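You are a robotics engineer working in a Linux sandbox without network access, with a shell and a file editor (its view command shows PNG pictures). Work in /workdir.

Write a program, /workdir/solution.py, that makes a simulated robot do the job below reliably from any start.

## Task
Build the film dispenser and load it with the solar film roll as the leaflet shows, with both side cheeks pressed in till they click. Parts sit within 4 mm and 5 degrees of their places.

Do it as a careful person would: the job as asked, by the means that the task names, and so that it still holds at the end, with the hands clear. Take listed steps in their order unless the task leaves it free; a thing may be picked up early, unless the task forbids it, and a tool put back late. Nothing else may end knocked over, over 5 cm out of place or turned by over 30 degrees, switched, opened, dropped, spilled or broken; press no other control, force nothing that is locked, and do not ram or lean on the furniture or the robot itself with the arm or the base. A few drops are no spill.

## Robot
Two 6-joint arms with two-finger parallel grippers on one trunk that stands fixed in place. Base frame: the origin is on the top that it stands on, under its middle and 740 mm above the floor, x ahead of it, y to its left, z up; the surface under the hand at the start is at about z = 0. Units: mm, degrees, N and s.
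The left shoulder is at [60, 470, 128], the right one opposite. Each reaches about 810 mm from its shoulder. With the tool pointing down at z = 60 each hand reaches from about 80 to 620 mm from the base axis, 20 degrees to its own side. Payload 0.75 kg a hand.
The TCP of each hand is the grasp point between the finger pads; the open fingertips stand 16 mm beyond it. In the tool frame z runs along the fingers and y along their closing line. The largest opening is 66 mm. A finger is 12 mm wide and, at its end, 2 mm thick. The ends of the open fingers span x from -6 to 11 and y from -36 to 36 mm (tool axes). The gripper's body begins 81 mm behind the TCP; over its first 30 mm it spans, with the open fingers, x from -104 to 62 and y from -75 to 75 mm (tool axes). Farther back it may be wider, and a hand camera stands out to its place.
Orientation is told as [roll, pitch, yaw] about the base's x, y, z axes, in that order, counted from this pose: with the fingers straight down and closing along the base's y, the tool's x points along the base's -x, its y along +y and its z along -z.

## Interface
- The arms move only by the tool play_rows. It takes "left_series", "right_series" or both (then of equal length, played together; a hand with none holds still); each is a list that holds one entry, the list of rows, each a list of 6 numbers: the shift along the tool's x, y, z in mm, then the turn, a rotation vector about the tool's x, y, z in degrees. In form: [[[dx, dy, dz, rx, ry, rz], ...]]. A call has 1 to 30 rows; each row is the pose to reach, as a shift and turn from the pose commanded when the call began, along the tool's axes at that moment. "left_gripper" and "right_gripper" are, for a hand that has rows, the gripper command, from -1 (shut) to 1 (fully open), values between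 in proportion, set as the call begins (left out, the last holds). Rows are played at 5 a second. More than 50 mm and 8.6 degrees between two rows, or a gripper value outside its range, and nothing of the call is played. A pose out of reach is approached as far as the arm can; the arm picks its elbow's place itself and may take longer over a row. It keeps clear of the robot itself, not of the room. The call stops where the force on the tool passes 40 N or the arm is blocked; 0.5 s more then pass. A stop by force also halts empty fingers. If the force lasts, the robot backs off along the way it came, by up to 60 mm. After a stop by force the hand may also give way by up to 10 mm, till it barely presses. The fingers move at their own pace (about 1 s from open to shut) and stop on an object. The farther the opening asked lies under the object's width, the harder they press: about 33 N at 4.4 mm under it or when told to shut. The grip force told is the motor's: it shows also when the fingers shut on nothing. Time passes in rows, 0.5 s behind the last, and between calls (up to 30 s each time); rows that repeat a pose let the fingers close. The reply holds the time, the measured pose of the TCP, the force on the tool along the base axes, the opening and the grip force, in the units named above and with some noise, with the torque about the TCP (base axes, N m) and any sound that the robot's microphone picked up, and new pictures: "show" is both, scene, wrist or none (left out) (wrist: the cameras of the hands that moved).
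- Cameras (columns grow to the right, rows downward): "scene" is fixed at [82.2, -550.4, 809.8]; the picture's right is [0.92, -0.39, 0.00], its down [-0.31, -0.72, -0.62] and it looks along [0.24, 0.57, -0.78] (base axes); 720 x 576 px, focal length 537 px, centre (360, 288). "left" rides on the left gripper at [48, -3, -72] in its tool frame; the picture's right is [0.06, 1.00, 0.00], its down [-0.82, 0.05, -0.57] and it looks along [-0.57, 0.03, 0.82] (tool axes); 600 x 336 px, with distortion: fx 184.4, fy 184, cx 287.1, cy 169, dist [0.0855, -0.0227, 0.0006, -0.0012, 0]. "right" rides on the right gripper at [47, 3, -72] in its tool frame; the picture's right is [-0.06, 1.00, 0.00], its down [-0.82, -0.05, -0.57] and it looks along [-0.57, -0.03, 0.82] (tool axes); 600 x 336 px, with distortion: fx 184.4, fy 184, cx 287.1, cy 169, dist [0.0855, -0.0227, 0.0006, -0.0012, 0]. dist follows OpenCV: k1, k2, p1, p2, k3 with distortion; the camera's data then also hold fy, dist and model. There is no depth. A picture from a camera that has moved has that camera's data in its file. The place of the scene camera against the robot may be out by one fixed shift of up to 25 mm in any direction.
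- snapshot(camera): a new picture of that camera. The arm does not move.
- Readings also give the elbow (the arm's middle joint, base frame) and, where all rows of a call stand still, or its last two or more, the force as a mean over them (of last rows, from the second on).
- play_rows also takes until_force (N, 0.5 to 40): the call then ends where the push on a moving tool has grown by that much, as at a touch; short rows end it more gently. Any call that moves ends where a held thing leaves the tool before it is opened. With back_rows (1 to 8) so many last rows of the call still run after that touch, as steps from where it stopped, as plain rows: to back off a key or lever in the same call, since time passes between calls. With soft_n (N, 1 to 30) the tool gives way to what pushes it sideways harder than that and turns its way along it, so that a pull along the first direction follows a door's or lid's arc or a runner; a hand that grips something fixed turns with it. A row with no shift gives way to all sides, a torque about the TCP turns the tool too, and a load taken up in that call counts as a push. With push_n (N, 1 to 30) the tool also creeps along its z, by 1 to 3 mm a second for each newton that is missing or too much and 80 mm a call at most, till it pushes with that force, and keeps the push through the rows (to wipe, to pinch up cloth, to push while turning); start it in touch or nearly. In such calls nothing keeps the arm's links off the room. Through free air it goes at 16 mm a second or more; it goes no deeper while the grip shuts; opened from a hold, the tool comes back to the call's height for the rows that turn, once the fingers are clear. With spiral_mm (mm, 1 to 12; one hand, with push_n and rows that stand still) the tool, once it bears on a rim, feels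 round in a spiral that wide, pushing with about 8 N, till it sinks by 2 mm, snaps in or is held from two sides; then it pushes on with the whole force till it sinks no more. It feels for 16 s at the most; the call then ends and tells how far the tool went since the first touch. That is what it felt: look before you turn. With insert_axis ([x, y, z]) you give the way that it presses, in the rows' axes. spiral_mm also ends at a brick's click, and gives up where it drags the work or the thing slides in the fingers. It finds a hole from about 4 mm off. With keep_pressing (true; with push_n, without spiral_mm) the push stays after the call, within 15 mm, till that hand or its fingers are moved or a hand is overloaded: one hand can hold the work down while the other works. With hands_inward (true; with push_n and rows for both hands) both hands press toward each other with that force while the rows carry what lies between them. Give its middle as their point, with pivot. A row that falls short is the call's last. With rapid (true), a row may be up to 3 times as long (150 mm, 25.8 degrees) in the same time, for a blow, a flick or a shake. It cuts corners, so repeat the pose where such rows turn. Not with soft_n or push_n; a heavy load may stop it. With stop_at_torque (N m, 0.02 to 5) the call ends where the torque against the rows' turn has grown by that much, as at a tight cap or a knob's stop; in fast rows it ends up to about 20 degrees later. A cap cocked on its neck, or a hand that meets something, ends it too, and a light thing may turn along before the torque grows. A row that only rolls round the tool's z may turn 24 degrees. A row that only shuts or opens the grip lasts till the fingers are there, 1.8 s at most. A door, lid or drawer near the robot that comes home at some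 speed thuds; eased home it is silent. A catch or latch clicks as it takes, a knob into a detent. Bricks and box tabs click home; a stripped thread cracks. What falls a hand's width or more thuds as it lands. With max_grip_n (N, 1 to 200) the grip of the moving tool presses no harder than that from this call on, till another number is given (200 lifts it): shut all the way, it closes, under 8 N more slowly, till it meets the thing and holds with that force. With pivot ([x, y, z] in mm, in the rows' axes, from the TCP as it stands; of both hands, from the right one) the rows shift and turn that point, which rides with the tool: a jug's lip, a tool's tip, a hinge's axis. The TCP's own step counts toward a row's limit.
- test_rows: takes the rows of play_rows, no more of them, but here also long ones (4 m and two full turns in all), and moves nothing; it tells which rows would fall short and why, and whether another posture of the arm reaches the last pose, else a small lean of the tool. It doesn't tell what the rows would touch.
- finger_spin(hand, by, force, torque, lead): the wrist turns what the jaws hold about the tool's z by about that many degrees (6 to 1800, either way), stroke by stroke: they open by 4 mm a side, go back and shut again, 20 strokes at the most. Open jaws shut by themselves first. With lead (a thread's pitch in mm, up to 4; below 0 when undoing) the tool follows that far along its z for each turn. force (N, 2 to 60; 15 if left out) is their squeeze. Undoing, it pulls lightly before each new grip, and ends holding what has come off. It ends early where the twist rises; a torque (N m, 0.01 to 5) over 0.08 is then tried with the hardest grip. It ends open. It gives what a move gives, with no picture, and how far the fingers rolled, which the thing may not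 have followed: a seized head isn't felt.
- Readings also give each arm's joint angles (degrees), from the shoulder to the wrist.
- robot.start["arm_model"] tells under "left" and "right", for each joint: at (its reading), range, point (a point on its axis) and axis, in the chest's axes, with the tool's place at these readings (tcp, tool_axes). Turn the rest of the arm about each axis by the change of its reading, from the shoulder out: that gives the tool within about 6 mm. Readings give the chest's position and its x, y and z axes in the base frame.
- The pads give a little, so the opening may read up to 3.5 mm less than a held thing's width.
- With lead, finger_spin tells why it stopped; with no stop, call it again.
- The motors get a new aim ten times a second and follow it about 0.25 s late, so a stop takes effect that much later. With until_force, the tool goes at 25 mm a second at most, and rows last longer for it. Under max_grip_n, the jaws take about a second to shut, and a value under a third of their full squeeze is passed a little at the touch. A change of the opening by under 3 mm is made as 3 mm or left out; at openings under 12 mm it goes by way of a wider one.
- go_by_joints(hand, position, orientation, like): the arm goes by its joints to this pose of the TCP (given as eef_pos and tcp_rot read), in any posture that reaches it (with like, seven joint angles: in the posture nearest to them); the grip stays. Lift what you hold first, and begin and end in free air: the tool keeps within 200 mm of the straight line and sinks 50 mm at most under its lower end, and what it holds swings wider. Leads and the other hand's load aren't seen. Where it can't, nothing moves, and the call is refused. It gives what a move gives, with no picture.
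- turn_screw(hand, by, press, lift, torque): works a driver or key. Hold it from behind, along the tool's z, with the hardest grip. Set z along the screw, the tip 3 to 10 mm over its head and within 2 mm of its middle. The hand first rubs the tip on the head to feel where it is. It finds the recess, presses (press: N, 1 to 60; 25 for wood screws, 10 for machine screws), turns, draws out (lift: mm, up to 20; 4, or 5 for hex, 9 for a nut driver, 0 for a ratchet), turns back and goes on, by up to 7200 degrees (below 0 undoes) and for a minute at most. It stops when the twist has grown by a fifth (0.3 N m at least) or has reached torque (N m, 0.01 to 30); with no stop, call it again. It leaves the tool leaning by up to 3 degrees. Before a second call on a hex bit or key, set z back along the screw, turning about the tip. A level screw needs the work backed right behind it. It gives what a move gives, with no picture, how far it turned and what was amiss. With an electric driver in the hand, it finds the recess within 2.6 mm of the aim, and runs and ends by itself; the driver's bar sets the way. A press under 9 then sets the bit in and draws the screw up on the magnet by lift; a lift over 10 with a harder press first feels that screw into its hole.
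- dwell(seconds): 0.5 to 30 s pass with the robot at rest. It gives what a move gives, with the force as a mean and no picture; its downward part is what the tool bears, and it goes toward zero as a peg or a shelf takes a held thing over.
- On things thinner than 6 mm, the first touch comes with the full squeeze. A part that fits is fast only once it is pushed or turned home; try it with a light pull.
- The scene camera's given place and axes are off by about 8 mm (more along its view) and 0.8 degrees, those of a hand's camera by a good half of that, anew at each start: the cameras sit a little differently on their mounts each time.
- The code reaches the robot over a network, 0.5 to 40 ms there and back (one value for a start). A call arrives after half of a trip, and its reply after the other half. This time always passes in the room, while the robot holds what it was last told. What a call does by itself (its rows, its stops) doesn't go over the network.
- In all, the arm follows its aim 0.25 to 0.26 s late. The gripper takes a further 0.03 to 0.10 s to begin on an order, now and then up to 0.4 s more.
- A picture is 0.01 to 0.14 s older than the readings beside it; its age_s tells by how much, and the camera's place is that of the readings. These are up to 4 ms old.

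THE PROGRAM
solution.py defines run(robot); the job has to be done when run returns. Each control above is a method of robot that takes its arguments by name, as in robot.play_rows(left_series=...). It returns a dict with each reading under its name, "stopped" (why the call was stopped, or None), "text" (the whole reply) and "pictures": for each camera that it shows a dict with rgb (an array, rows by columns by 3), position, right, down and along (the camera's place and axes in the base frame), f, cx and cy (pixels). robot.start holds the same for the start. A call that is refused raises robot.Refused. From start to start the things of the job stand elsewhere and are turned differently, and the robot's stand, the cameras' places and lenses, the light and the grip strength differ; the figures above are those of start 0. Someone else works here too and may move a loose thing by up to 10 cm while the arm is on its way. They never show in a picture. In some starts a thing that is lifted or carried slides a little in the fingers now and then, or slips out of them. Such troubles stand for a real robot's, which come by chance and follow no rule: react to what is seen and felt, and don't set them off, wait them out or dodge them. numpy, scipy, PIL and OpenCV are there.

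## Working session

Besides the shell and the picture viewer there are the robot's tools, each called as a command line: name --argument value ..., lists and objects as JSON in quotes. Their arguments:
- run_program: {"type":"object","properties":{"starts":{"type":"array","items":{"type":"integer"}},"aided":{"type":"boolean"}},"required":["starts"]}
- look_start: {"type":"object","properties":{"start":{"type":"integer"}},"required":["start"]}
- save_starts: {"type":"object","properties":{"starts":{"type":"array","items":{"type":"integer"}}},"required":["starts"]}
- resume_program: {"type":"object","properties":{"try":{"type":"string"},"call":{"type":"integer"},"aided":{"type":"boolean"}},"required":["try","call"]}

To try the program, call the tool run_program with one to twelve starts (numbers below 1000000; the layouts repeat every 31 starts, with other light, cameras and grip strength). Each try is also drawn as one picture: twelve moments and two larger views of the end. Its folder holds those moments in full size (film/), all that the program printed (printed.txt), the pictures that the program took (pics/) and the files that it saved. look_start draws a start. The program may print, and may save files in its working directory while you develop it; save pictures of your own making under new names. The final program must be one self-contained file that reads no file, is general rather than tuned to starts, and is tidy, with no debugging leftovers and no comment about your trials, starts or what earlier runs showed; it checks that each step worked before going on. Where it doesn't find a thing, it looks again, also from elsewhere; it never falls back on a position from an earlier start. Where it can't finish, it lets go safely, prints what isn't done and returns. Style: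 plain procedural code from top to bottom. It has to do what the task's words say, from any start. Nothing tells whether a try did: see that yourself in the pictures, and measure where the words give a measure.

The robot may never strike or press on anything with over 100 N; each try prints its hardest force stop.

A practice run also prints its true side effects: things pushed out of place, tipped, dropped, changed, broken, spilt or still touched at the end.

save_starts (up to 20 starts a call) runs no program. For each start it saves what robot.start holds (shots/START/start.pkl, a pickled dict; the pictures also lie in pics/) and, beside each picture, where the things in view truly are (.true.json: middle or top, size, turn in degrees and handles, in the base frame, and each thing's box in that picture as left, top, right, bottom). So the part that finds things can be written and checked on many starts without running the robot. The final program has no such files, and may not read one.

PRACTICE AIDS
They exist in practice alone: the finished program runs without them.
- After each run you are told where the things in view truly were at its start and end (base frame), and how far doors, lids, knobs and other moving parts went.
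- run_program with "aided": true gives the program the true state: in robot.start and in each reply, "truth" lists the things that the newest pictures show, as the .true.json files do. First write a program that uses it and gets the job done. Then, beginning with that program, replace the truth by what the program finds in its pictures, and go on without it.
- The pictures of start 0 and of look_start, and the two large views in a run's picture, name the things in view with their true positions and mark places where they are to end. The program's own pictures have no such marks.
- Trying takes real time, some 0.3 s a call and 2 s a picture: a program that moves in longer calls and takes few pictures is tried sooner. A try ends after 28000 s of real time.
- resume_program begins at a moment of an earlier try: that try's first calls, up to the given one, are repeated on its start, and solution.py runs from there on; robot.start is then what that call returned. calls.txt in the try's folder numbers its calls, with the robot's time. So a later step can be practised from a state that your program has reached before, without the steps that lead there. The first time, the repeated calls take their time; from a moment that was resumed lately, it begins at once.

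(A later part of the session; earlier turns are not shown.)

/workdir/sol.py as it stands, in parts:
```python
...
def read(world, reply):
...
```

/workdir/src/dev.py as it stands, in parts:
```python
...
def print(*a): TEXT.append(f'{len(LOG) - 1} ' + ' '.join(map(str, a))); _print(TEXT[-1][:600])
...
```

View /workdir/view/c.png

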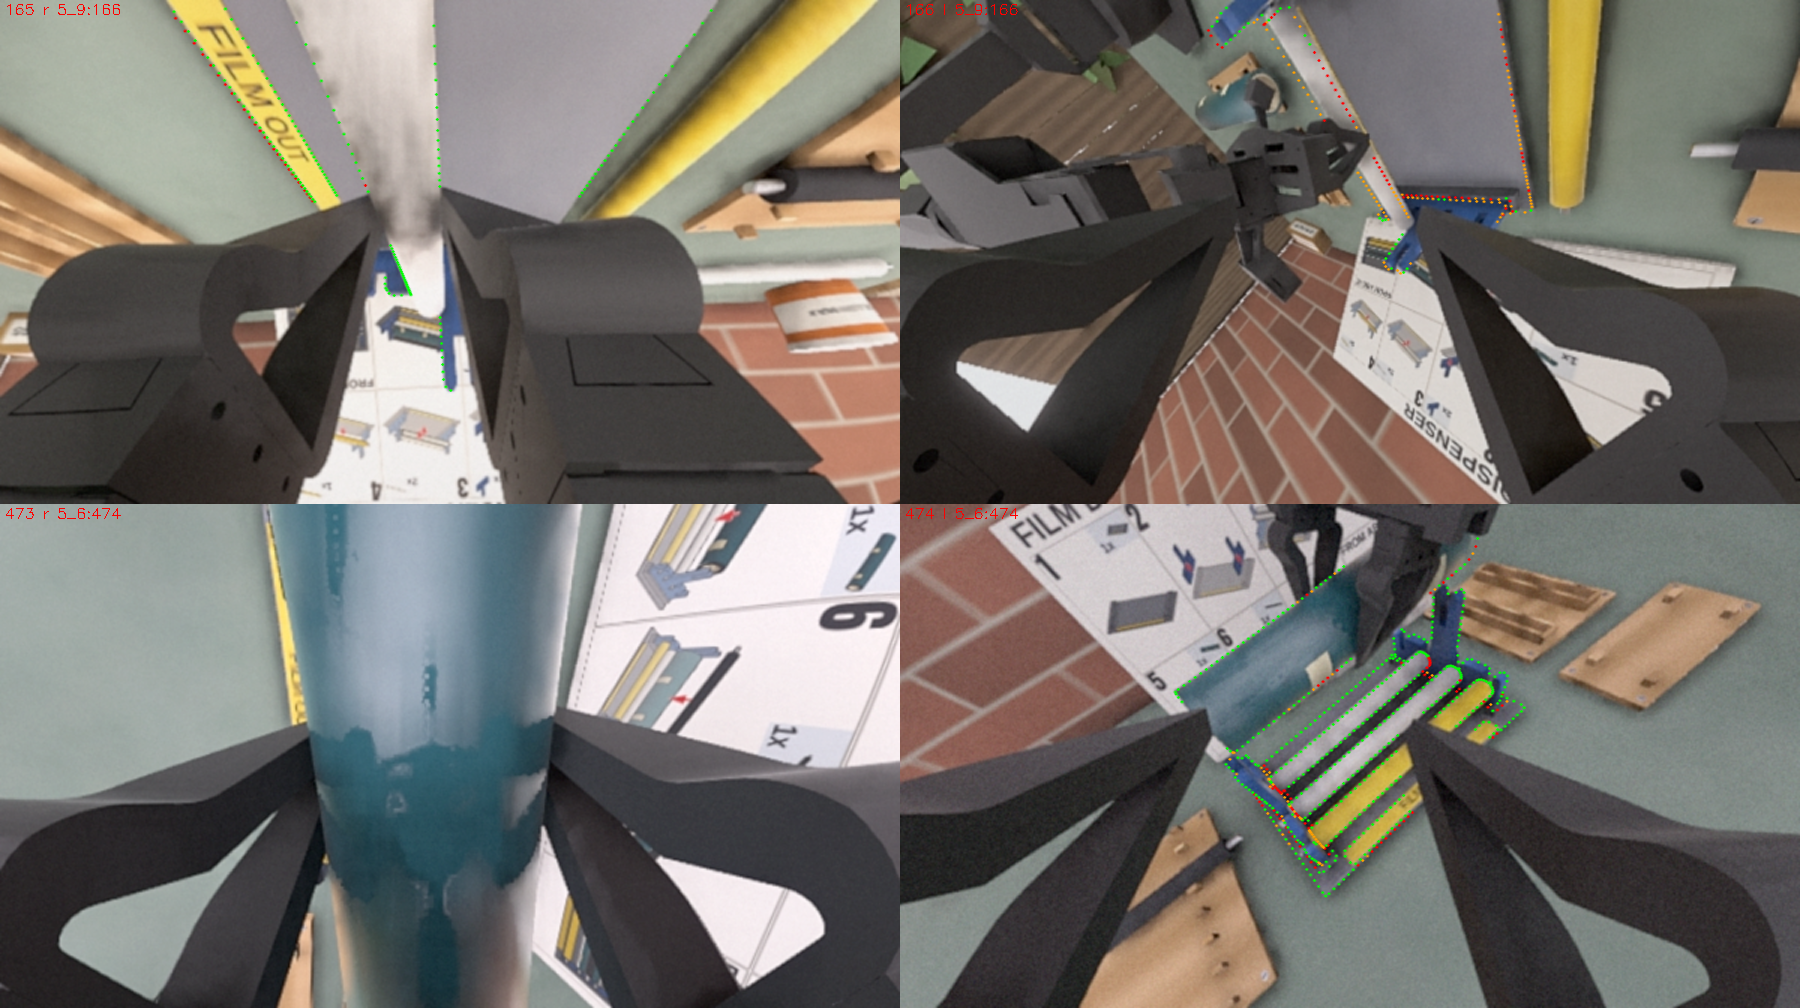

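```bash
cd /workdir; python3 - <<'EOF'
import glob,re,numpy as np
rows=[]
for f in sorted(glob.glob('runs/015_*/notes.txt')):
    kind=None; L=open(f).read().split('\n')
    for i,l in enumerate(L):
        w=l.split()
        if len(w)>2 and w[1]=='PLAN': kind=w[2]
        if len(w)>2 and w[1]=='part' and L[i+2].split()[1]=='miss':
            b=L[i+1].split(); rows.append((f[14:-10],w[0],kind,float(w[10][3:]),*map(float,w[12:15]),float(b[10][3:]),*map(float,b[12:15])))
for k in('side','carrying','guide','film','brake'):
    A=np.array([r[3:] for r in rows if r[2]==k]); print(k,len(A)); print(np.percentile(A,[3,10,50,90,97],axis=0).round(2))
print([r for r in rows if r[0]=='9' and r[2]=='carrying'])
EOF
```

```text
side 87
[[0.47 0.1  0.1  0.1  0.54 0.1  0.2  0.3 ]
 [0.71 0.1  0.1  0.1  0.58 0.1  0.26 0.3 ]
 [0.88 0.2  0.1  0.2  0.78 0.2  0.3  0.5 ]
 [0.96 0.2  0.1  0.2  0.88 0.2  0.4  0.6 ]
 [0.98 0.3  0.1  0.3  0.92 0.38 0.5  0.68]]
carrying 92
[[0.5  0.8  0.1  0.3  0.52 0.5  0.1  0.1 ]
 [0.64 0.8  0.1  0.3  0.58 0.6  0.1  0.11]
 [0.89 1.   0.1  0.5  0.68 0.9  0.1  0.3 ]
 [1.   1.3  0.1  0.6  0.77 1.1  0.3  0.79]
 [1.   1.33 0.2  0.73 0.8  1.1  0.3  0.9 ]]
guide 46
[[0.68 0.7  0.1  0.3  0.51 0.5  0.1  0.2 ]
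 [0.71 0.7  0.1  0.3  0.56 0.6  0.1  0.2 ]
 [0.86 0.9  0.1  0.4  0.67 0.8  0.15 0.3 ]
 [0.96 1.1  0.2  0.6  0.82 1.   0.4  0.6 ]
 [0.98 3.66 0.33 0.7  0.86 1.06 0.46 0.7 ]]
film 58
[[0.5  1.   0.9  1.17 0.51 0.91 0.5  0.9 ]
 [0.65 1.   1.   1.2  0.56 1.1  0.5  1.  ]
 [0.82 1.2  1.2  1.3  0.62 1.2  0.85 1.1 ]
 [0.92 1.8  1.3  1.96 0.72 1.2  1.2  1.2 ]
 [0.93 2.88 1.33 2.2  0.75 1.2  1.2  1.2 ]]
brake 59
[[0.61 0.67 0.1  0.1  0.45 0.47 0.1  0.37]
 [0.65 0.8  0.1  0.2  0.51 0.6  0.1  0.4 ]
 [0.77 1.   0.1  0.5  0.68 1.   0.1  0.5 ]
 [0.93 1.12 0.2  0.6  0.78 1.2  0.9  0.9 ]
 [0.97 1.2  0.2  0.83 0.86 1.2  1.03 1.  ]]
[('9', '160', 'carrying', 0.71, 0.8, 0.3, 0.6, 0.66, 0.6, 0.3, 0.5), ('9', '166', 'carrying', 0.8, 1.9, 0.1, 0.5, 0.79, 1.0, 0.2, 0.2), ('9', '172', 'carrying', 0.91, 1.0, 0.2, 0.4, 0.75, 0.9, 0.2, 0.2), ('9', '178', 'carrying', 0.83, 1.0, 0.1, 0.5, 0.76, 0.9, 0.2, 0.2), ('9', '204', 'carrying', 0.8, 1.2, 0.1, 0.6, 0.62, 1.0, 0.2, 0.6), ('9', '210', 'carrying', 0.88, 1.1, 0.1, 0.4, 0.77, 0.6, 0.1, 0.2), ('9', '216', 'carrying', 0.95, 1.1, 0.1, 0.4, 0.66, 0.7, 0.1, 0.2)]
```

```bash
cd /workdir; ls; wc -l src/*.py; cat build.sh
```

```text
build.sh
keep_014.py
pics
runs
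shots
sol.py
solution.py
src
start0
tools
view
   64 src/1_geometry.py
  135 src/2_shapes.py
   93 src/3_arm.py
  356 src/4_vision.py
  227 src/5_motion.py
  215 src/6_survey.py
  236 src/7_job.py
   77 src/9_run.py
   44 src/dev.py
 1447 total
#!/bin/sh
cd /workdir/src; cat [1-9]_*.py > ../sol.py
if [ "$1" = final ]; then cp ../sol.py ../solution.py; else cat ../sol.py dev.py $1 > ../solution.py; fi
cd ..; python3 -c "import solution"
```

```bash
cd /workdir; cat src/6_survey.py src/9_run.py src/dev.py
```

```text
# ---------------------------------------------------------------- what is to be found

def rod_pattern(colour, radius, height):
    flank = (radius + 7, radius + 20)
    return Record(period=180, extent=(150, radius + 14), rest=shift(0, 0, height), layers=[
        (colour, height, [(1, (0, 116), (3 - radius, radius - 3)), (-0.4, (0, 116), flank),
                          (-0.4, (0, 116), (-flank[1], -flank[0])), (-0.2, (126, 156), (-radius, radius))])])


BASE_PATTERN = Record(period=360, extent=(80, 60), rest=np.eye(4), layers=[
    (YELLOW, PLATE_TOP, [(0.5, (0, 108), (-89, -77)), (-0.3, (0, 108), (-66, -40)), (-0.2, (116, 146), (-89, -77))]),
    (GREY, PLATE_TOP, [(0.5, (0, 112), (-68, 86)), (-0.3, (0, 150), (99, 114)), (-0.2, (158, 173), (-90, 90))])])
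LEAFLET_PATTERN = Record(period=360, extent=(150, 80), rest=np.eye(4), layers=[
    (WHITE, 0, [(0.4, (0, 205), (-92, -72)), (-0.4, (0, 205), (-122, -102))]),
    (WHITE, 90, [(0.6, (0, 205), (-60, -34)), (-0.6, (218, 260), (-60, -34))])])
STANDING_CHEEK_PATTERN = Record(period=180, extent=(90, 30), rest=turn(Z, 90) @ shift(0, 0, 9 + CHEEK_FOOT), layers=[
    (BLUE, 33, [(0.6, (0, 72), (-4, 4)), (-0.2, (0, 72), (14, 32)), (-0.2, (0, 72), (-32, -14)),
                (-0.2, (84, 110), (-6, 6))]),
    (BLUE, 85, [(0.4, (0, 12), (-4, 4)), (-0.4, (24, 70), (-6, 6))])])


def way_to_lie(shape, pattern, spread):
    return Record(shape=shape, pattern=pattern, spread=spread)


def rod_kind(name, shape, radius, levels, **handling):
    lies = [way_to_lie(shape, rod_pattern(shape.colour[0], radius, level), (12, 8, 8, ROUND, 3, 3)) for level in levels]
    return Record(name=name, shape=shape, lies=lies, width=2 * radius, round=True,
                  spread_at_rest=(5, 8, 2, ROUND, 0.7, 2), spread_in_hand=(5, 1.5, 3, ROUND, 3, 1), **handling)


def roller_kind(name, colour, gates):
    return rod_kind(name, roller_shape(colour), ROLLER_RADIUS, (15, 45, 72), balls=ROLLER_BALLS, pinch=9,
                    lean=50, slides=(0, -20, 20, -40, 40), gates=gates, play=(1.6, 1.5, 0.6, 0.8))


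# pinch: how far short of the part's origin the TCP stays; lean: how far the hand may lean over it;
# slides: how far off its middle it may be held; gates: the heights over its seat at which it is lined up;
# play: how exactly, in x, y, yaw and tilt
SIDE_CHEEK = Record(name='side cheek', shape=CHEEK, width=27, round=False, spread_at_rest=(8, 8, 2, 0.7, 0.7, 2),
                    lies=[way_to_lie(CHEEK_IN_STAND, STANDING_CHEEK_PATTERN, (8, 8, 3, 1, 2, 3))],
                    spread_in_hand=(3, 1.5, 3, 1.5, 3, 2), balls=CHEEK_BALLS, pinch=8, lean=60, slides=(0,),
                    gates=(45, 20), play=(1.2, 1.5, 0.8, 1))
CARRYING_ROLLER = roller_kind('carrying roller', WHITE, (108, 28))
GUIDE_ROLLER = roller_kind('guide roller', YELLOW, (104, 28))
BRAKE_ROLLER = roller_kind('brake roller', BLACK, (55, 29))
FILM = rod_kind('film roll', FILM_ROLL, FILM_RADIUS, (31, 75), balls=FILM_BALLS, pinch=2, lean=30, slides=(0,),
                gates=(105, 91), play=(1.6, 3, 1.5, 1))
DISPENSER = Record(name='base', lies=[way_to_lie(None, BASE_PATTERN, (8, 8, 2, 0.3, 0.3, 3))])
STAND_UP_LEAFLET = Record(name='leaflet', lies=[way_to_lie(LEAFLET, LEAFLET_PATTERN, (20, 20, 1, 0.3, 0.3, 5))])
BASE_SPREAD = (3, 3, 2, 0.3, 0.3, 0.8)

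PIN_HEIGHT = PLATE_TOP + NOTCH_FLOOR + PIN_RADIUS
FILM_HEIGHT = PIN_HEIGHT + np.sqrt((FILM_RADIUS + ROLLER_RADIUS) ** 2 - INNER_NOTCH ** 2)
SPARE_NOTCHES = shift(0, CHANNEL_Y + OUTER_NOTCH, PIN_HEIGHT)
STEPS = [(SIDE_CHEEK, [shift(side * CHANNEL_X, CHANNEL_Y, PLATE_TOP + CHEEK_FOOT) for side in (-1, 1)]),
         (CARRYING_ROLLER, [shift(0, CHANNEL_Y + side * INNER_NOTCH, PIN_HEIGHT) for side in (-1, 1)]),
         (GUIDE_ROLLER, [shift(0, CHANNEL_Y - OUTER_NOTCH, PIN_HEIGHT)]),
         (FILM, [shift(0, CHANNEL_Y, FILM_HEIGHT)]),
         (BRAKE_ROLLER, [shift(0, CHANNEL_Y, FILM_HEIGHT + FILM_RADIUS + ROLLER_RADIUS)])]


def new_thing(kind, shape):
    """A thing has no pose while its place is unknown, and after it has become part of the base's shape."""
    return Record(kind=kind, shape=shape, pose=None, last_seen=None, seat=None, clicked=False, failed_plans=[])


def new_world(robot):
    arms = [Record(name=name, errors=np.zeros(12), load=None, claims=[], tint=None, finger_margin=5)
            for name in SHOULDERS]
    base, leaflet = new_thing(DISPENSER, BASE), new_thing(STAND_UP_LEAFLET, LEAFLET)
    parts = [new_thing(kind, kind.shape) for kind, seats in STEPS for _ in seats]
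    world = Record(robot=robot, arms=arms, base=base, leaflet=leaflet, parts=parts, things=[base, leaflet, *parts],
                   random=np.random.default_rng(0), floor=HIGH_FLOOR, heard='')
    read(world, robot.start)
    for arm in arms:
        arm.aim = at_rest(arm)
    return world


# ---------------------------------------------------------------- survey and calibration

ERROR_SPREAD = np.array([1, 1, 1.5, 2.5, 2.5, 2.5, 4, 4, 4, 0.5, 0.5, 0.5])
SWEEP = [(-15, 290, -85), (5, 350, 0), (50, 350, 0), (35, 330, -85), (70, 300, 85)]  # azimuth, radius, roll


def sweep(world, arm):
    """Pictures of the arm's side of the table, from above all that stands on it; a little different each time."""
    side, views = np.sign(-SHOULDERS[arm.name][Y]), []
    for azimuth, radius, roll in SWEEP + (arm.tint is not None) * world.random.uniform(-1, 1, (5, 3)) * (8, 10, 30):
        pose = (shift(*SHOULDERS[arm.name][:2], 0) @ turn(Z, side * azimuth) @ shift(radius, 0, 310)
                @ turn(Y, 180) @ turn(Z, side * roll))
        travel(world, arm, joints_for(arm, pose))
        views.append(look(world, arm))
    if arm.tint is None:
        arm.tint = table_tint([view.image for view in views])
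        for view in views:
            view.colours = relative_colours(view.image, arm.tint)
    return views


def sight_base(view, pose, reaches):
    """Where the base lies as this view alone sees it, or None."""
    found, = fit([view], [guess(BASE, pose, (25, 25, 25, 5, 5, 6))], [], reaches, view)
    if found.share < 0.6 or found.count < 60:
        return None
    weights = inv(np.linalg.cholesky(found.covariance + np.diag((0.7 * VIEW_SPREAD) ** 2)))
    return Record(view=view, seen_as=inv(view.camera) @ found.pose, weights=weights, merit=merit(found))


def calibrate(world, sightings, views):
    """Finds the errors of both arms, and the base's place, that explain all sightings of the base."""
    def unpack(values):
        return dict(zip(SHOULDERS, values[:24].reshape(2, 12))), shift(*values[24:26], 0) @ turn(Z, values[26])

    def misses(values):
        errors, base = unpack(values)
        seen = [sighting.weights @ unstep(inv(base) @ set_camera(sighting.view, errors[sighting.view.arm.name])
                                          @ sighting.seen_as) for sighting in sightings]
        return np.concatenate([values[:24] / np.tile(ERROR_SPREAD, 2), *seen])

    base = world.base.pose
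    start = np.r_[world.arms[0].errors, world.arms[1].errors, base[:2, 3], np.degrees(np.arctan2(base[Y, X], base[X, X]))]
    solution = least_squares(misses, start, loss='cauchy', f_scale=3)
    errors, world.base.pose = unpack(solution.x)
    for arm in world.arms:
        arm.errors = errors[arm.name]
        arm.q = arm.reading + arm.errors[:6]
    for view in views:
        set_camera(view, view.arm.errors)
    return norm(solution.fun[24:].reshape(-1, 6), axis=1)


def first_sighting(world, arm, views):
    """Finds the base for an arm that is not calibrated yet, so each view is searched by itself."""
    for _ in range(3):
        own = sweep(world, arm)
        park(world, arm)
        views += own
        sightings = [sight_base(view, place, (16, 12, 8, 6, 4, 3))
                     for view in own for place in search([view], BASE_PATTERN, [], 2)]
        if any(sightings):
            return max(filter(None, sightings), key=lambda sighting: sighting.merit)
    raise Trouble('the base was not found')


def flat(pose):
    return shift(pose[X, 3], pose[Y, 3], 0) @ turn(Z, np.degrees(np.arctan2(pose[Y, X], pose[X, X])))


def locate(world, thing, views):
    """Searches the views for a thing: where it was last seen, then in each way that it may lie."""
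    others = scenery(world, thing)
    for lie in thing.kind.lies:
        guesses = [guess(lie.shape or thing.shape, place, lie.spread)
                   for place in search(views, lie.pattern, others, 2)]
        if thing.last_seen is not None and lie is thing.kind.lies[0]:
            guesses.append(guess(thing.shape, thing.last_seen, lie.spread))
        found = max([fit(views, [item], others)[0] for item in guesses], key=merit, default=None)
        report('locate ' + thing.kind.name, found, True)
        if found and found.count > 110 and found.share > 0.6 and found.support > 0.35:
            thing.pose, thing.shape = flat(found.pose) if thing is world.base else found.pose, found.shape
            return True
    return False


def lose(thing):
    thing.last_seen, thing.pose = thing.pose, None


def find_again(world, thing):
    """Looks round the place where a thing was last seen, then over the whole table."""
    arms, views = [arm for arm in world.arms if not arm.load], []
    world.floor = HIGH_FLOOR
    if thing.last_seen is not None:
        arm = min(arms, key=lambda arm: norm(thing.last_seen[:3, 3] - SHOULDERS[arm.name]))
        area = guess(BASE, flat(thing.last_seen), BASE_SPREAD)
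        while len(views) < 6 and not (len(views) > 2 and locate(world, thing, views)):
            views.append(look_at(world, arm, [area], scenery(world, thing), views, 260))
        park(world, arm)
    for arm in arms:
        if thing.pose is None:
            views += sweep(world, arm)
            park(world, arm)
            locate(world, thing, views)
    if thing.pose is None:
        thing.last_seen = None
        raise Trouble(f'the {thing.kind.name} was not found')
    world.floor = LOW_FLOOR


def survey(world):
    views, sightings = [], []
    park(world, world.arms[1])
    for arm in world.arms:
        sightings.append(first_sighting(world, arm, views))
        world.base.pose = flat(sightings[0].view.camera @ sightings[0].seen_as)
        calibrate(world, sightings, views)
    sightings = list(filter(None, [sight_base(view, world.base.pose, (14, 10, 6, 4, 3)) for view in views]))
    calibrate(world, sightings, views)
    locate(world, world.leaflet, views)
    for arm in world.arms:
        for _ in range(6):
            views.append(look_at(world, arm, [guess(BASE, world.base.pose, BASE_SPREAD)], scenery(world, world.base),
                                 [sighting.view for sighting in sightings], 230))
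            sightings += filter(None, [sight_base(views[-1], world.base.pose, (12, 8, 6, 4, 3))])
            misses = calibrate(world, sightings, views)
        park(world, arm)
        arm.finger_margin = 1.5
    note('calibration', misses.round(1))
    for part in world.parts:
        locate(world, part, views)
    world.floor = LOW_FLOOR


# ---------------------------------------------------------------- the job

ATTEMPTS = 12


def withdraw(world):
    """Takes both hands clear of the work, with whatever they still hold."""
    for arm in sorted(world.arms, key=lambda arm: -tool_pose(arm)[Z, 3]):
        arm.claims = []
        if arm.load and not holds(arm, arm.load.kind):
            lose(arm.load)
            arm.load = None
        if not arm.load and arm.width < OPEN - 3:
            set_fingers(world, arm, arm.width + 8)
        tool = tool_pose(arm)
        if tool[Z, 3] < 170 and (arm.load or arm.width < OPEN - 3 or clearance(world, arm, arm.q) < 15):
            clear = shift(0, 0, 175 - tool[Z, 3]) @ tool if arm.load else tool @ shift(0, 0, -BACK_OFF)
            path = straight_path(arm, tool, clear, 10)
            path = path[np.minimum.accumulate(joint_room(path)) > min(-2, joint_room(arm.q))]
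            if len(path):
                follow(world, arm, path)
        if not arm.load and arm.width < OPEN - 3:
            set_fingers(world, arm, OPEN)
        park(world, arm)


def install(world, kind, seat):
    """Brings a part of the kind into the seat, beginning anew after each mishap."""
    parts = [part for part in world.parts if part.kind is kind and part.seat is None]
    for _ in range(ATTEMPTS):
        try:
            withdraw(world)
            for thing in (world.base, *parts):
                if thing.pose is None:
                    find_again(world, thing)
            for part in parts:
                if sits_in(world, part, seat):
                    part.pose, part.seat = None, seat
                    world.base.shape = join([world.base.shape, placed(kind.shape, seat)])
                    return
            arm = next((arm for arm in world.arms if arm.load), None)
            if arm:
                arm.setbacks += 1
            if arm and arm.setbacks > 2 and kind.round:
                put_back(world, arm)
                continue
            if not arm:
                plan = choose_plan(world, kind, seat)
                note_plan(plan)
                arm = plan.arm
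                take(world, plan)
            put_in(world, arm, arm.goal)
        except Trouble as trouble:
            print(f'While fitting the {kind.name}: {trouble}.')
    raise Trouble(f'the {kind.name} could not be fitted')


def run(robot):
    world = new_world(robot)
    try:
        survey(world)
        for kind, seats in STEPS:
            supply = [part.pose[:3, 3] for part in world.parts if part.kind is kind and part.pose is not None]
            shoulder = SHOULDERS['right' if supply and supply[0][Y] < 0 else 'left']
            for seat in sorted(seats, key=lambda seat: -norm((world.base.pose @ seat)[:3, 3] - shoulder)):
                install(world, kind, seat)
        print('The dispenser is built and loaded.')
    except Trouble as trouble:
        left_over = ', '.join(part.kind.name for part in world.parts if part.seat is None)
        print(f'Giving up, because {trouble}. Not fitted: {left_over}.')
        for arm in world.arms:
            with suppress(Trouble):
                withdraw(world)
                if arm.load:
                    put_back(world, arm)
        with suppress(Trouble):
            withdraw(world)


# ================= DEV HARNESS (not part of the final program)
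import pickle, time, traceback
np.set_printoptions(precision=2, suppress=True, linewidth=170)
LOG = []
class Spy:
    def __init__(self, robot): self.r = robot; self.start = robot.start; self.Refused = robot.Refused; LOG.append(('start', {}, robot.start, time.process_time()))
    def __getattr__(self, name):
        f = getattr(self.r, name)
        def call(**kw):
            reply = f(**kw); LOG.append((name, kw, reply, time.process_time())); return reply
        return call
_run = run
def fmt(x): return ' '.join(f'{v:.1f}' for v in np.ravel(x)) if isinstance(x, np.ndarray) else str(x)
TEXT = []
_print = print
def print(*a): TEXT.append(f'{len(LOG) - 1} ' + ' '.join(map(str, a))); _print(TEXT[-1][:600])
def note(*a): TEXT.append(f'  {len(LOG) - 1} ' + ' '.join(map(fmt, a)))
def report(tag, f, absolute=False):
    if f is None: return note(tag, None)
    note(tag, unstep(f.pose) if absolute else f.change, f'n{f.count} b{f.blank} sh{f.share:.2f} sup{f.support:.2f} sd', f.spread[:3])
def note_plan(p):
    note('PLAN', p.part.kind.name, p.arm.name, round(p.cost), 'lean/slide/roll', p.lean, p.along, int(round(np.degrees(np.arcsin(p.take.turn[2, 1])))), 'SPARE' * (p.seat is SPARE_NOTCHES))
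WORLD = []; NOTES = {}
_new_world = new_world
def new_world(robot):
    WORLD.append(_new_world(robot)); return WORLD[0]
_taken_view = taken_view
def taken_view(world, arm, picture):
    import sys
    f = sys._getframe(1); names = []
    while f and len(names) < 6: names.append(f.f_code.co_name); f = f.f_back
    NOTES[len(LOG) - 1] = dict(where=names, poses=[t.pose for t in world.things], seats=[p.seat for p in world.parts], stand=[p.shape is CHEEK_IN_STAND for p in world.parts],
        loads=[(next(i for i, p in enumerate(world.parts) if p is a.load), a.grip) if a.load else None for a in world.arms])
    return _taken_view(world, arm, picture)
def run(robot):
    t = time.process_time()
    try: _run(Spy(robot))
    except Exception: note(traceback.format_exc()); print('FAILED', traceback.format_exc()[-250:])
    finally:
        print('calls', len(LOG), 'pictures', sum(len(x[2].get('pictures', {})) for x in LOG), 'cpu', round(time.process_time() - t), 'time', LOG[-1][2].get('time'))
        open('notes.txt', 'w').write('\n'.join(TEXT) + '\n')
        pickle.dump((LOG, NOTES, [(a.errors, a.tint) for a in WORLD[0].arms]), open('log.pkl', 'wb'))
```

```bash
cd /workdir; cat src/7_job.py
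```

```text
# ---------------------------------------------------------------- choosing how to hold a part

BACK_OFF = 70  # from a part, before it is taken and after it is let go


def stance(world, arm, part, pose, grip, rise, width, roll_cost):
    """The easiest way for an arm to hold a part at a pose, and to raise it or to leave it there."""
    rolls = np.arange(-48, 49, 6) if part.kind.round else [0]
    flips, rolls = np.array(list(product((0, 180), rolls))).T
    turns = turn(Z, flips) @ turn(X, rolls)
    tools = pose @ turns @ inv(grip)
    postures = joints_for(arm, np.array([tools, shift(0, 0, rise / 2) @ tools, shift(0, 0, rise) @ tools,
                                         *[pose @ turns @ shift(0, 0, BACK_OFF * k) @ inv(grip) for k in (0.4, 1)]]))
    room = joint_room(postures).min(0)
    fits = np.flatnonzero((room > 0) & (abs(postures - postures[0]).max((0, 2)) < 60))
    if not len(fits):
        return None
    floor = min(0, pose[Z, 3] - part.kind.width / 2) - 2
    gaps = clearance(world, arm, postures[:, fits], part, width, floor, loaded=False).min(0)
    costs = roll_cost * abs(rolls[fits]) + 2 * np.maximum(9 - room[fits], 0) + 8 * np.maximum(4 - gaps, 0)
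    costs[gaps < -2] = np.inf
    best = fits[costs.argmin()]
    return Record(turn=turns[best], postures=postures[:, best], cost=costs.min()) if costs.min() < np.inf else None


def approach_width(kind):
    return min(OPEN, kind.width + 12)


def release_width(kind):
    return min(OPEN, kind.width + 8)


def stance_at_seat(world, arm, part, seat, grip):
    return stance(world, arm, part, world.base.pose @ seat, grip, part.kind.gates[0], release_width(part.kind), 0.7)


def plan_carry(world, part, source, seat):
    """The arm and the grip that serve best both at the source and at the seat."""
    kind, best = part.kind, Record(cost=np.inf)
    grips = sorted((0.7 * abs(lean) + 0.8 * max(-lean, 0) + 0.5 * abs(along), lean, along)
                   for lean, along in product(range(-20, kind.lean + 1, 5), kind.slides))
    for (cost, lean, along), arm in product(grips, world.arms):
        if cost > best.cost:
            break
        cost += sum(14 * (along == old.along) + 8 * (abs(lean - old.lean) < 8)
                    for old in part.failed_plans if old.arm is arm)
        grip = inv(shift(along, 0, 0) @ turn(Y, 180 - lean) @ shift(0, 0, -kind.pinch))
        take = stance(world, arm, part, source, grip, BACK_OFF, approach_width(kind), 2.0)
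        leave = take and stance_at_seat(world, arm, part, seat, grip)
        if leave and cost + take.cost + leave.cost < best.cost:
            best = Record(arm=arm, part=part, seat=seat, lean=lean, along=along, grip=grip, take=take,
                          cost=cost + take.cost + leave.cost)
    return best


def choose_plan(world, kind, seat):
    """The best next carry for a seat. A roller may change hands by way of the spare notches."""
    parts = [part for part in world.parts if part.kind is kind and part.pose is not None]
    plans = [plan_carry(world, part, part.pose, seat) for part in parts]
    if kind.balls is ROLLER_BALLS and min(plan.cost for plan in plans) > 50:
        for part in parts:
            plans.append(plan_carry(world, part, part.pose, SPARE_NOTCHES))
            plans[-1].cost += 30 + plan_carry(world, part, world.base.pose @ SPARE_NOTCHES, seat).cost
    plan = min(plans, key=lambda plan: plan.cost)
    if plan.cost == np.inf:
        raise Trouble(f'no hand can bring the {kind.name} to its seat')
    return plan


# ---------------------------------------------------------------- taking a part

def holds(arm, kind):
    return abs(arm.width - kind.width + 2) < 4.5


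def apart(part, pose, other):
    """How far the part would stick out of one pose if it lay at the other."""
    here, there = (apply(each, part.kind.balls[:, :3]) for each in (pose, other))
    return norm(here[:, None] - there, axis=2).min(1).max()


def check_place(world, arm, part):
    """Corrects the pose of a part that is about to be taken, as far as the hand's camera shows it."""
    views, others = [look(world, arm)], scenery(world, part)
    found, = fit(views, [guess(part.shape, part.pose, part.kind.spread_at_rest)], others, (24, 16, 10, 6, 3, 3), views[0])
    report('above', found)
    if (found.blank > 0.25 * found.count + 5 or apart(part, found.pose, part.pose) > 22
            or part.kind.round and slid_by(views, found, others)):
        raise Trouble(f'the {part.kind.name} is not where it was')
    if found.count >= 25 and found.share > 0.45:
        part.pose = found.pose


def take(world, plan):
    arm, part, kind = plan.arm, plan.part, plan.part.kind

    def over_part(height):
        return part.pose @ plan.take.turn @ shift(0, 0, height) @ inv(plan.grip)

    part.failed_plans.append(plan)
    travel(world, arm, plan.take.postures[-1])
    try:
        settle(world, arm, over_part(BACK_OFF), 2)
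        check_place(world, arm, part)
        set_fingers(world, arm, approach_width(kind))
        settle(world, arm, over_part(42), 1.2)
        check_place(world, arm, part)
        approach(world, arm, over_part(0), 8.5)
        check_place(world, arm, part)
        set_fingers(world, arm, 0)
        note('shut', arm.width, unstep(plan.grip @ inv(part.pose @ plan.take.turn) @ tool_pose(arm)))
        if not holds(arm, kind):
            raise Trouble(f'the fingers missed the {kind.name}')
    except Trouble:
        lose(part)
        raise
    part.failed_plans.pop()
    offset = unstep(inv(plan.grip) @ inv(tool_pose(arm)) @ part.pose @ plan.take.turn) * (1, 0, 1, 0, 1, 0)
    arm.load, arm.grip, arm.source, part.shape = part, plan.grip @ step(offset), tool_pose(arm), kind.shape
    arm.goal, arm.setbacks = plan.seat, 0
    slide(world, arm, shift(0, 0, BACK_OFF) @ tool_pose(arm), 10)


def let_go(world, arm):
    part, arm.load = arm.load, None
    set_fingers(world, arm, release_width(part.kind))
    slide(world, arm, part.pose @ shift(0, 0, BACK_OFF) @ inv(arm.grip), 10)
    set_fingers(world, arm, OPEN)


def put_back(world, arm):
    """Lays the held part down where it was taken from."""
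    part = arm.load
    travel(world, arm, joints_for(arm, shift(0, 0, BACK_OFF) @ arm.source))
    with suppress(Trouble):
        approach(world, arm, arm.source)
    let_go(world, arm)
    lose(part)


# ---------------------------------------------------------------- putting a part into its seat

def sight(world, arm, part, pose, spread):
    """Both hands look at a part and the base. Gives their poses as this arm would have to reach for them."""
    views = [look(world, each) for each in (arm, other_arm(world, arm))]
    found, base = firm_fit(world, views, [guess(part.shape, pose, spread),
                                          guess(world.base.shape, world.base.pose, BASE_SPREAD)],
                           scenery(world, part, world.base))
    report('part', found)
    report('base', base)
    if not borne_out(base):
        lose(world.base)
        raise Trouble('the base is not where it was')
    world.base.pose = flat(base.pose)
    return found, base.pose


def line_up(world, arm, seat, way, height, spread, slack):
    """Brings the held part to a height over its seat. Gives the tool's pose for the seat itself."""
    part = arm.load
    for _ in range(4):
        found, base = sight(world, arm, part, part.pose, spread)
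        if not borne_out(found):
            raise Trouble(f'the {part.kind.name} cannot be made out in the hand')
        arm.grip = inv(tool_pose(arm)) @ found.pose
        over = base @ seat @ shift(0, 0, height) @ way
        miss = unstep(inv(over) @ found.pose)
        note('miss', miss)
        faults = [*miss[:2], miss[5], norm(miss[3 + part.kind.round:5])]
        if norm(np.divide(faults, part.kind.play)) < slack and abs(miss[Z]) < 3 * slack:
            break
        settle(world, arm, over @ inv(arm.grip), 0.4, 8)
    return base @ seat @ way @ inv(arm.grip)


def enter_channel(world, arm, home):
    """The channel is hardly longer than the cheek. So one corner goes in first and finds the end wall."""
    corner, wall = shift(0, -75, -CHEEK_FOOT), END_WALL_TOP - PLATE_TOP
    for along, over_wall, tilt in ((3, 4, 4), (3, -5, 4), (-2.5, -5, 4), (-2.5, -6, 0)):
        cheek = home @ arm.grip @ shift(0, along, wall + over_wall) @ corner @ turn(X, tilt) @ inv(corner)
        approach(world, arm, cheek @ inv(arm.grip))
        note('enter', unstep(inv(cheek) @ tool_pose(arm) @ arm.grip))


def press_home(world, arm, home):
    """Presses a cheek down, harder and harder, until it clicks."""
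    q = joints_for(arm, home)
    middle, half = friction_band(arm, q)
    for force in (6, 12, 18, 24, 30, 35):
        if 'snap' not in world.heard:
            give = give_under(arm, q, (0, 0, -force))
            aim = q - arm.errors[:6] + middle + give + np.clip(give, -half, half)
            play(world, arm, [*np.linspace(arm.aim, aim, 4)[1:], aim, aim, aim])
            note('press', force, unstep(inv(home @ arm.grip) @ tool_pose(arm) @ arm.grip), world.heard)
    play(world, arm, list(np.linspace(arm.aim, at_rest(arm), 5)[1:]))
    if 'snap' not in world.heard:
        raise Trouble('the side cheek did not click')
    arm.load.clicked = True


def put_in(world, arm, seat):
    part, kind = arm.load, arm.load.kind
    leave = stance_at_seat(world, arm, part, seat, arm.grip)
    if not leave:
        raise Trouble(f'the {arm.name} hand cannot bring the {kind.name} to its seat')
    travel(world, arm, leave.postures[2])
    arm.claims = list(leave.postures)
    targets = [guess(kind.shape, world.base.pose @ seat @ shift(0, 0, gate), kind.spread_in_hand) for gate in kind.gates]
    look_at(world, other_arm(world, arm), targets + [guess(world.base.shape, world.base.pose, BASE_SPREAD)],
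            scenery(world, part, world.base))
    arm.claims = []
    home = line_up(world, arm, seat, leave.turn, kind.gates[0], kind.spread_in_hand, 1.8)
    approach(world, arm, shift(0, 0, kind.gates[1]) @ home)
    home = line_up(world, arm, seat, leave.turn, kind.gates[1], (2, *kind.spread_in_hand[1:]), 1)
    world.heard = ''
    if kind is SIDE_CHEEK:
        enter_channel(world, arm, home)
    approach(world, arm, shift(0, 0, -1) @ home)
    note('in', (tool_pose(arm) - home)[:3, 3], world.heard)
    if kind is SIDE_CHEEK:
        press_home(world, arm, home)
    let_go(world, arm)
    lose(part)
    found, base = sight(world, arm, part, world.base.pose @ seat, (1.5, 4, 4, ROUND if kind.round else 2, 2, 2))
    note('seated', unstep(inv(base @ seat) @ found.pose))
    part.pose = world.base.pose @ inv(base) @ found.pose
    if not borne_out(found) or not sits_in(world, part, seat):
        lose(part)
        raise Trouble(f'the {kind.name} was not seen to sit in its seat')


def sits_in(world, part, seat):
    return apart(part, part.pose, world.base.pose @ seat) < 7 and (part.kind.round or part.clicked)
```

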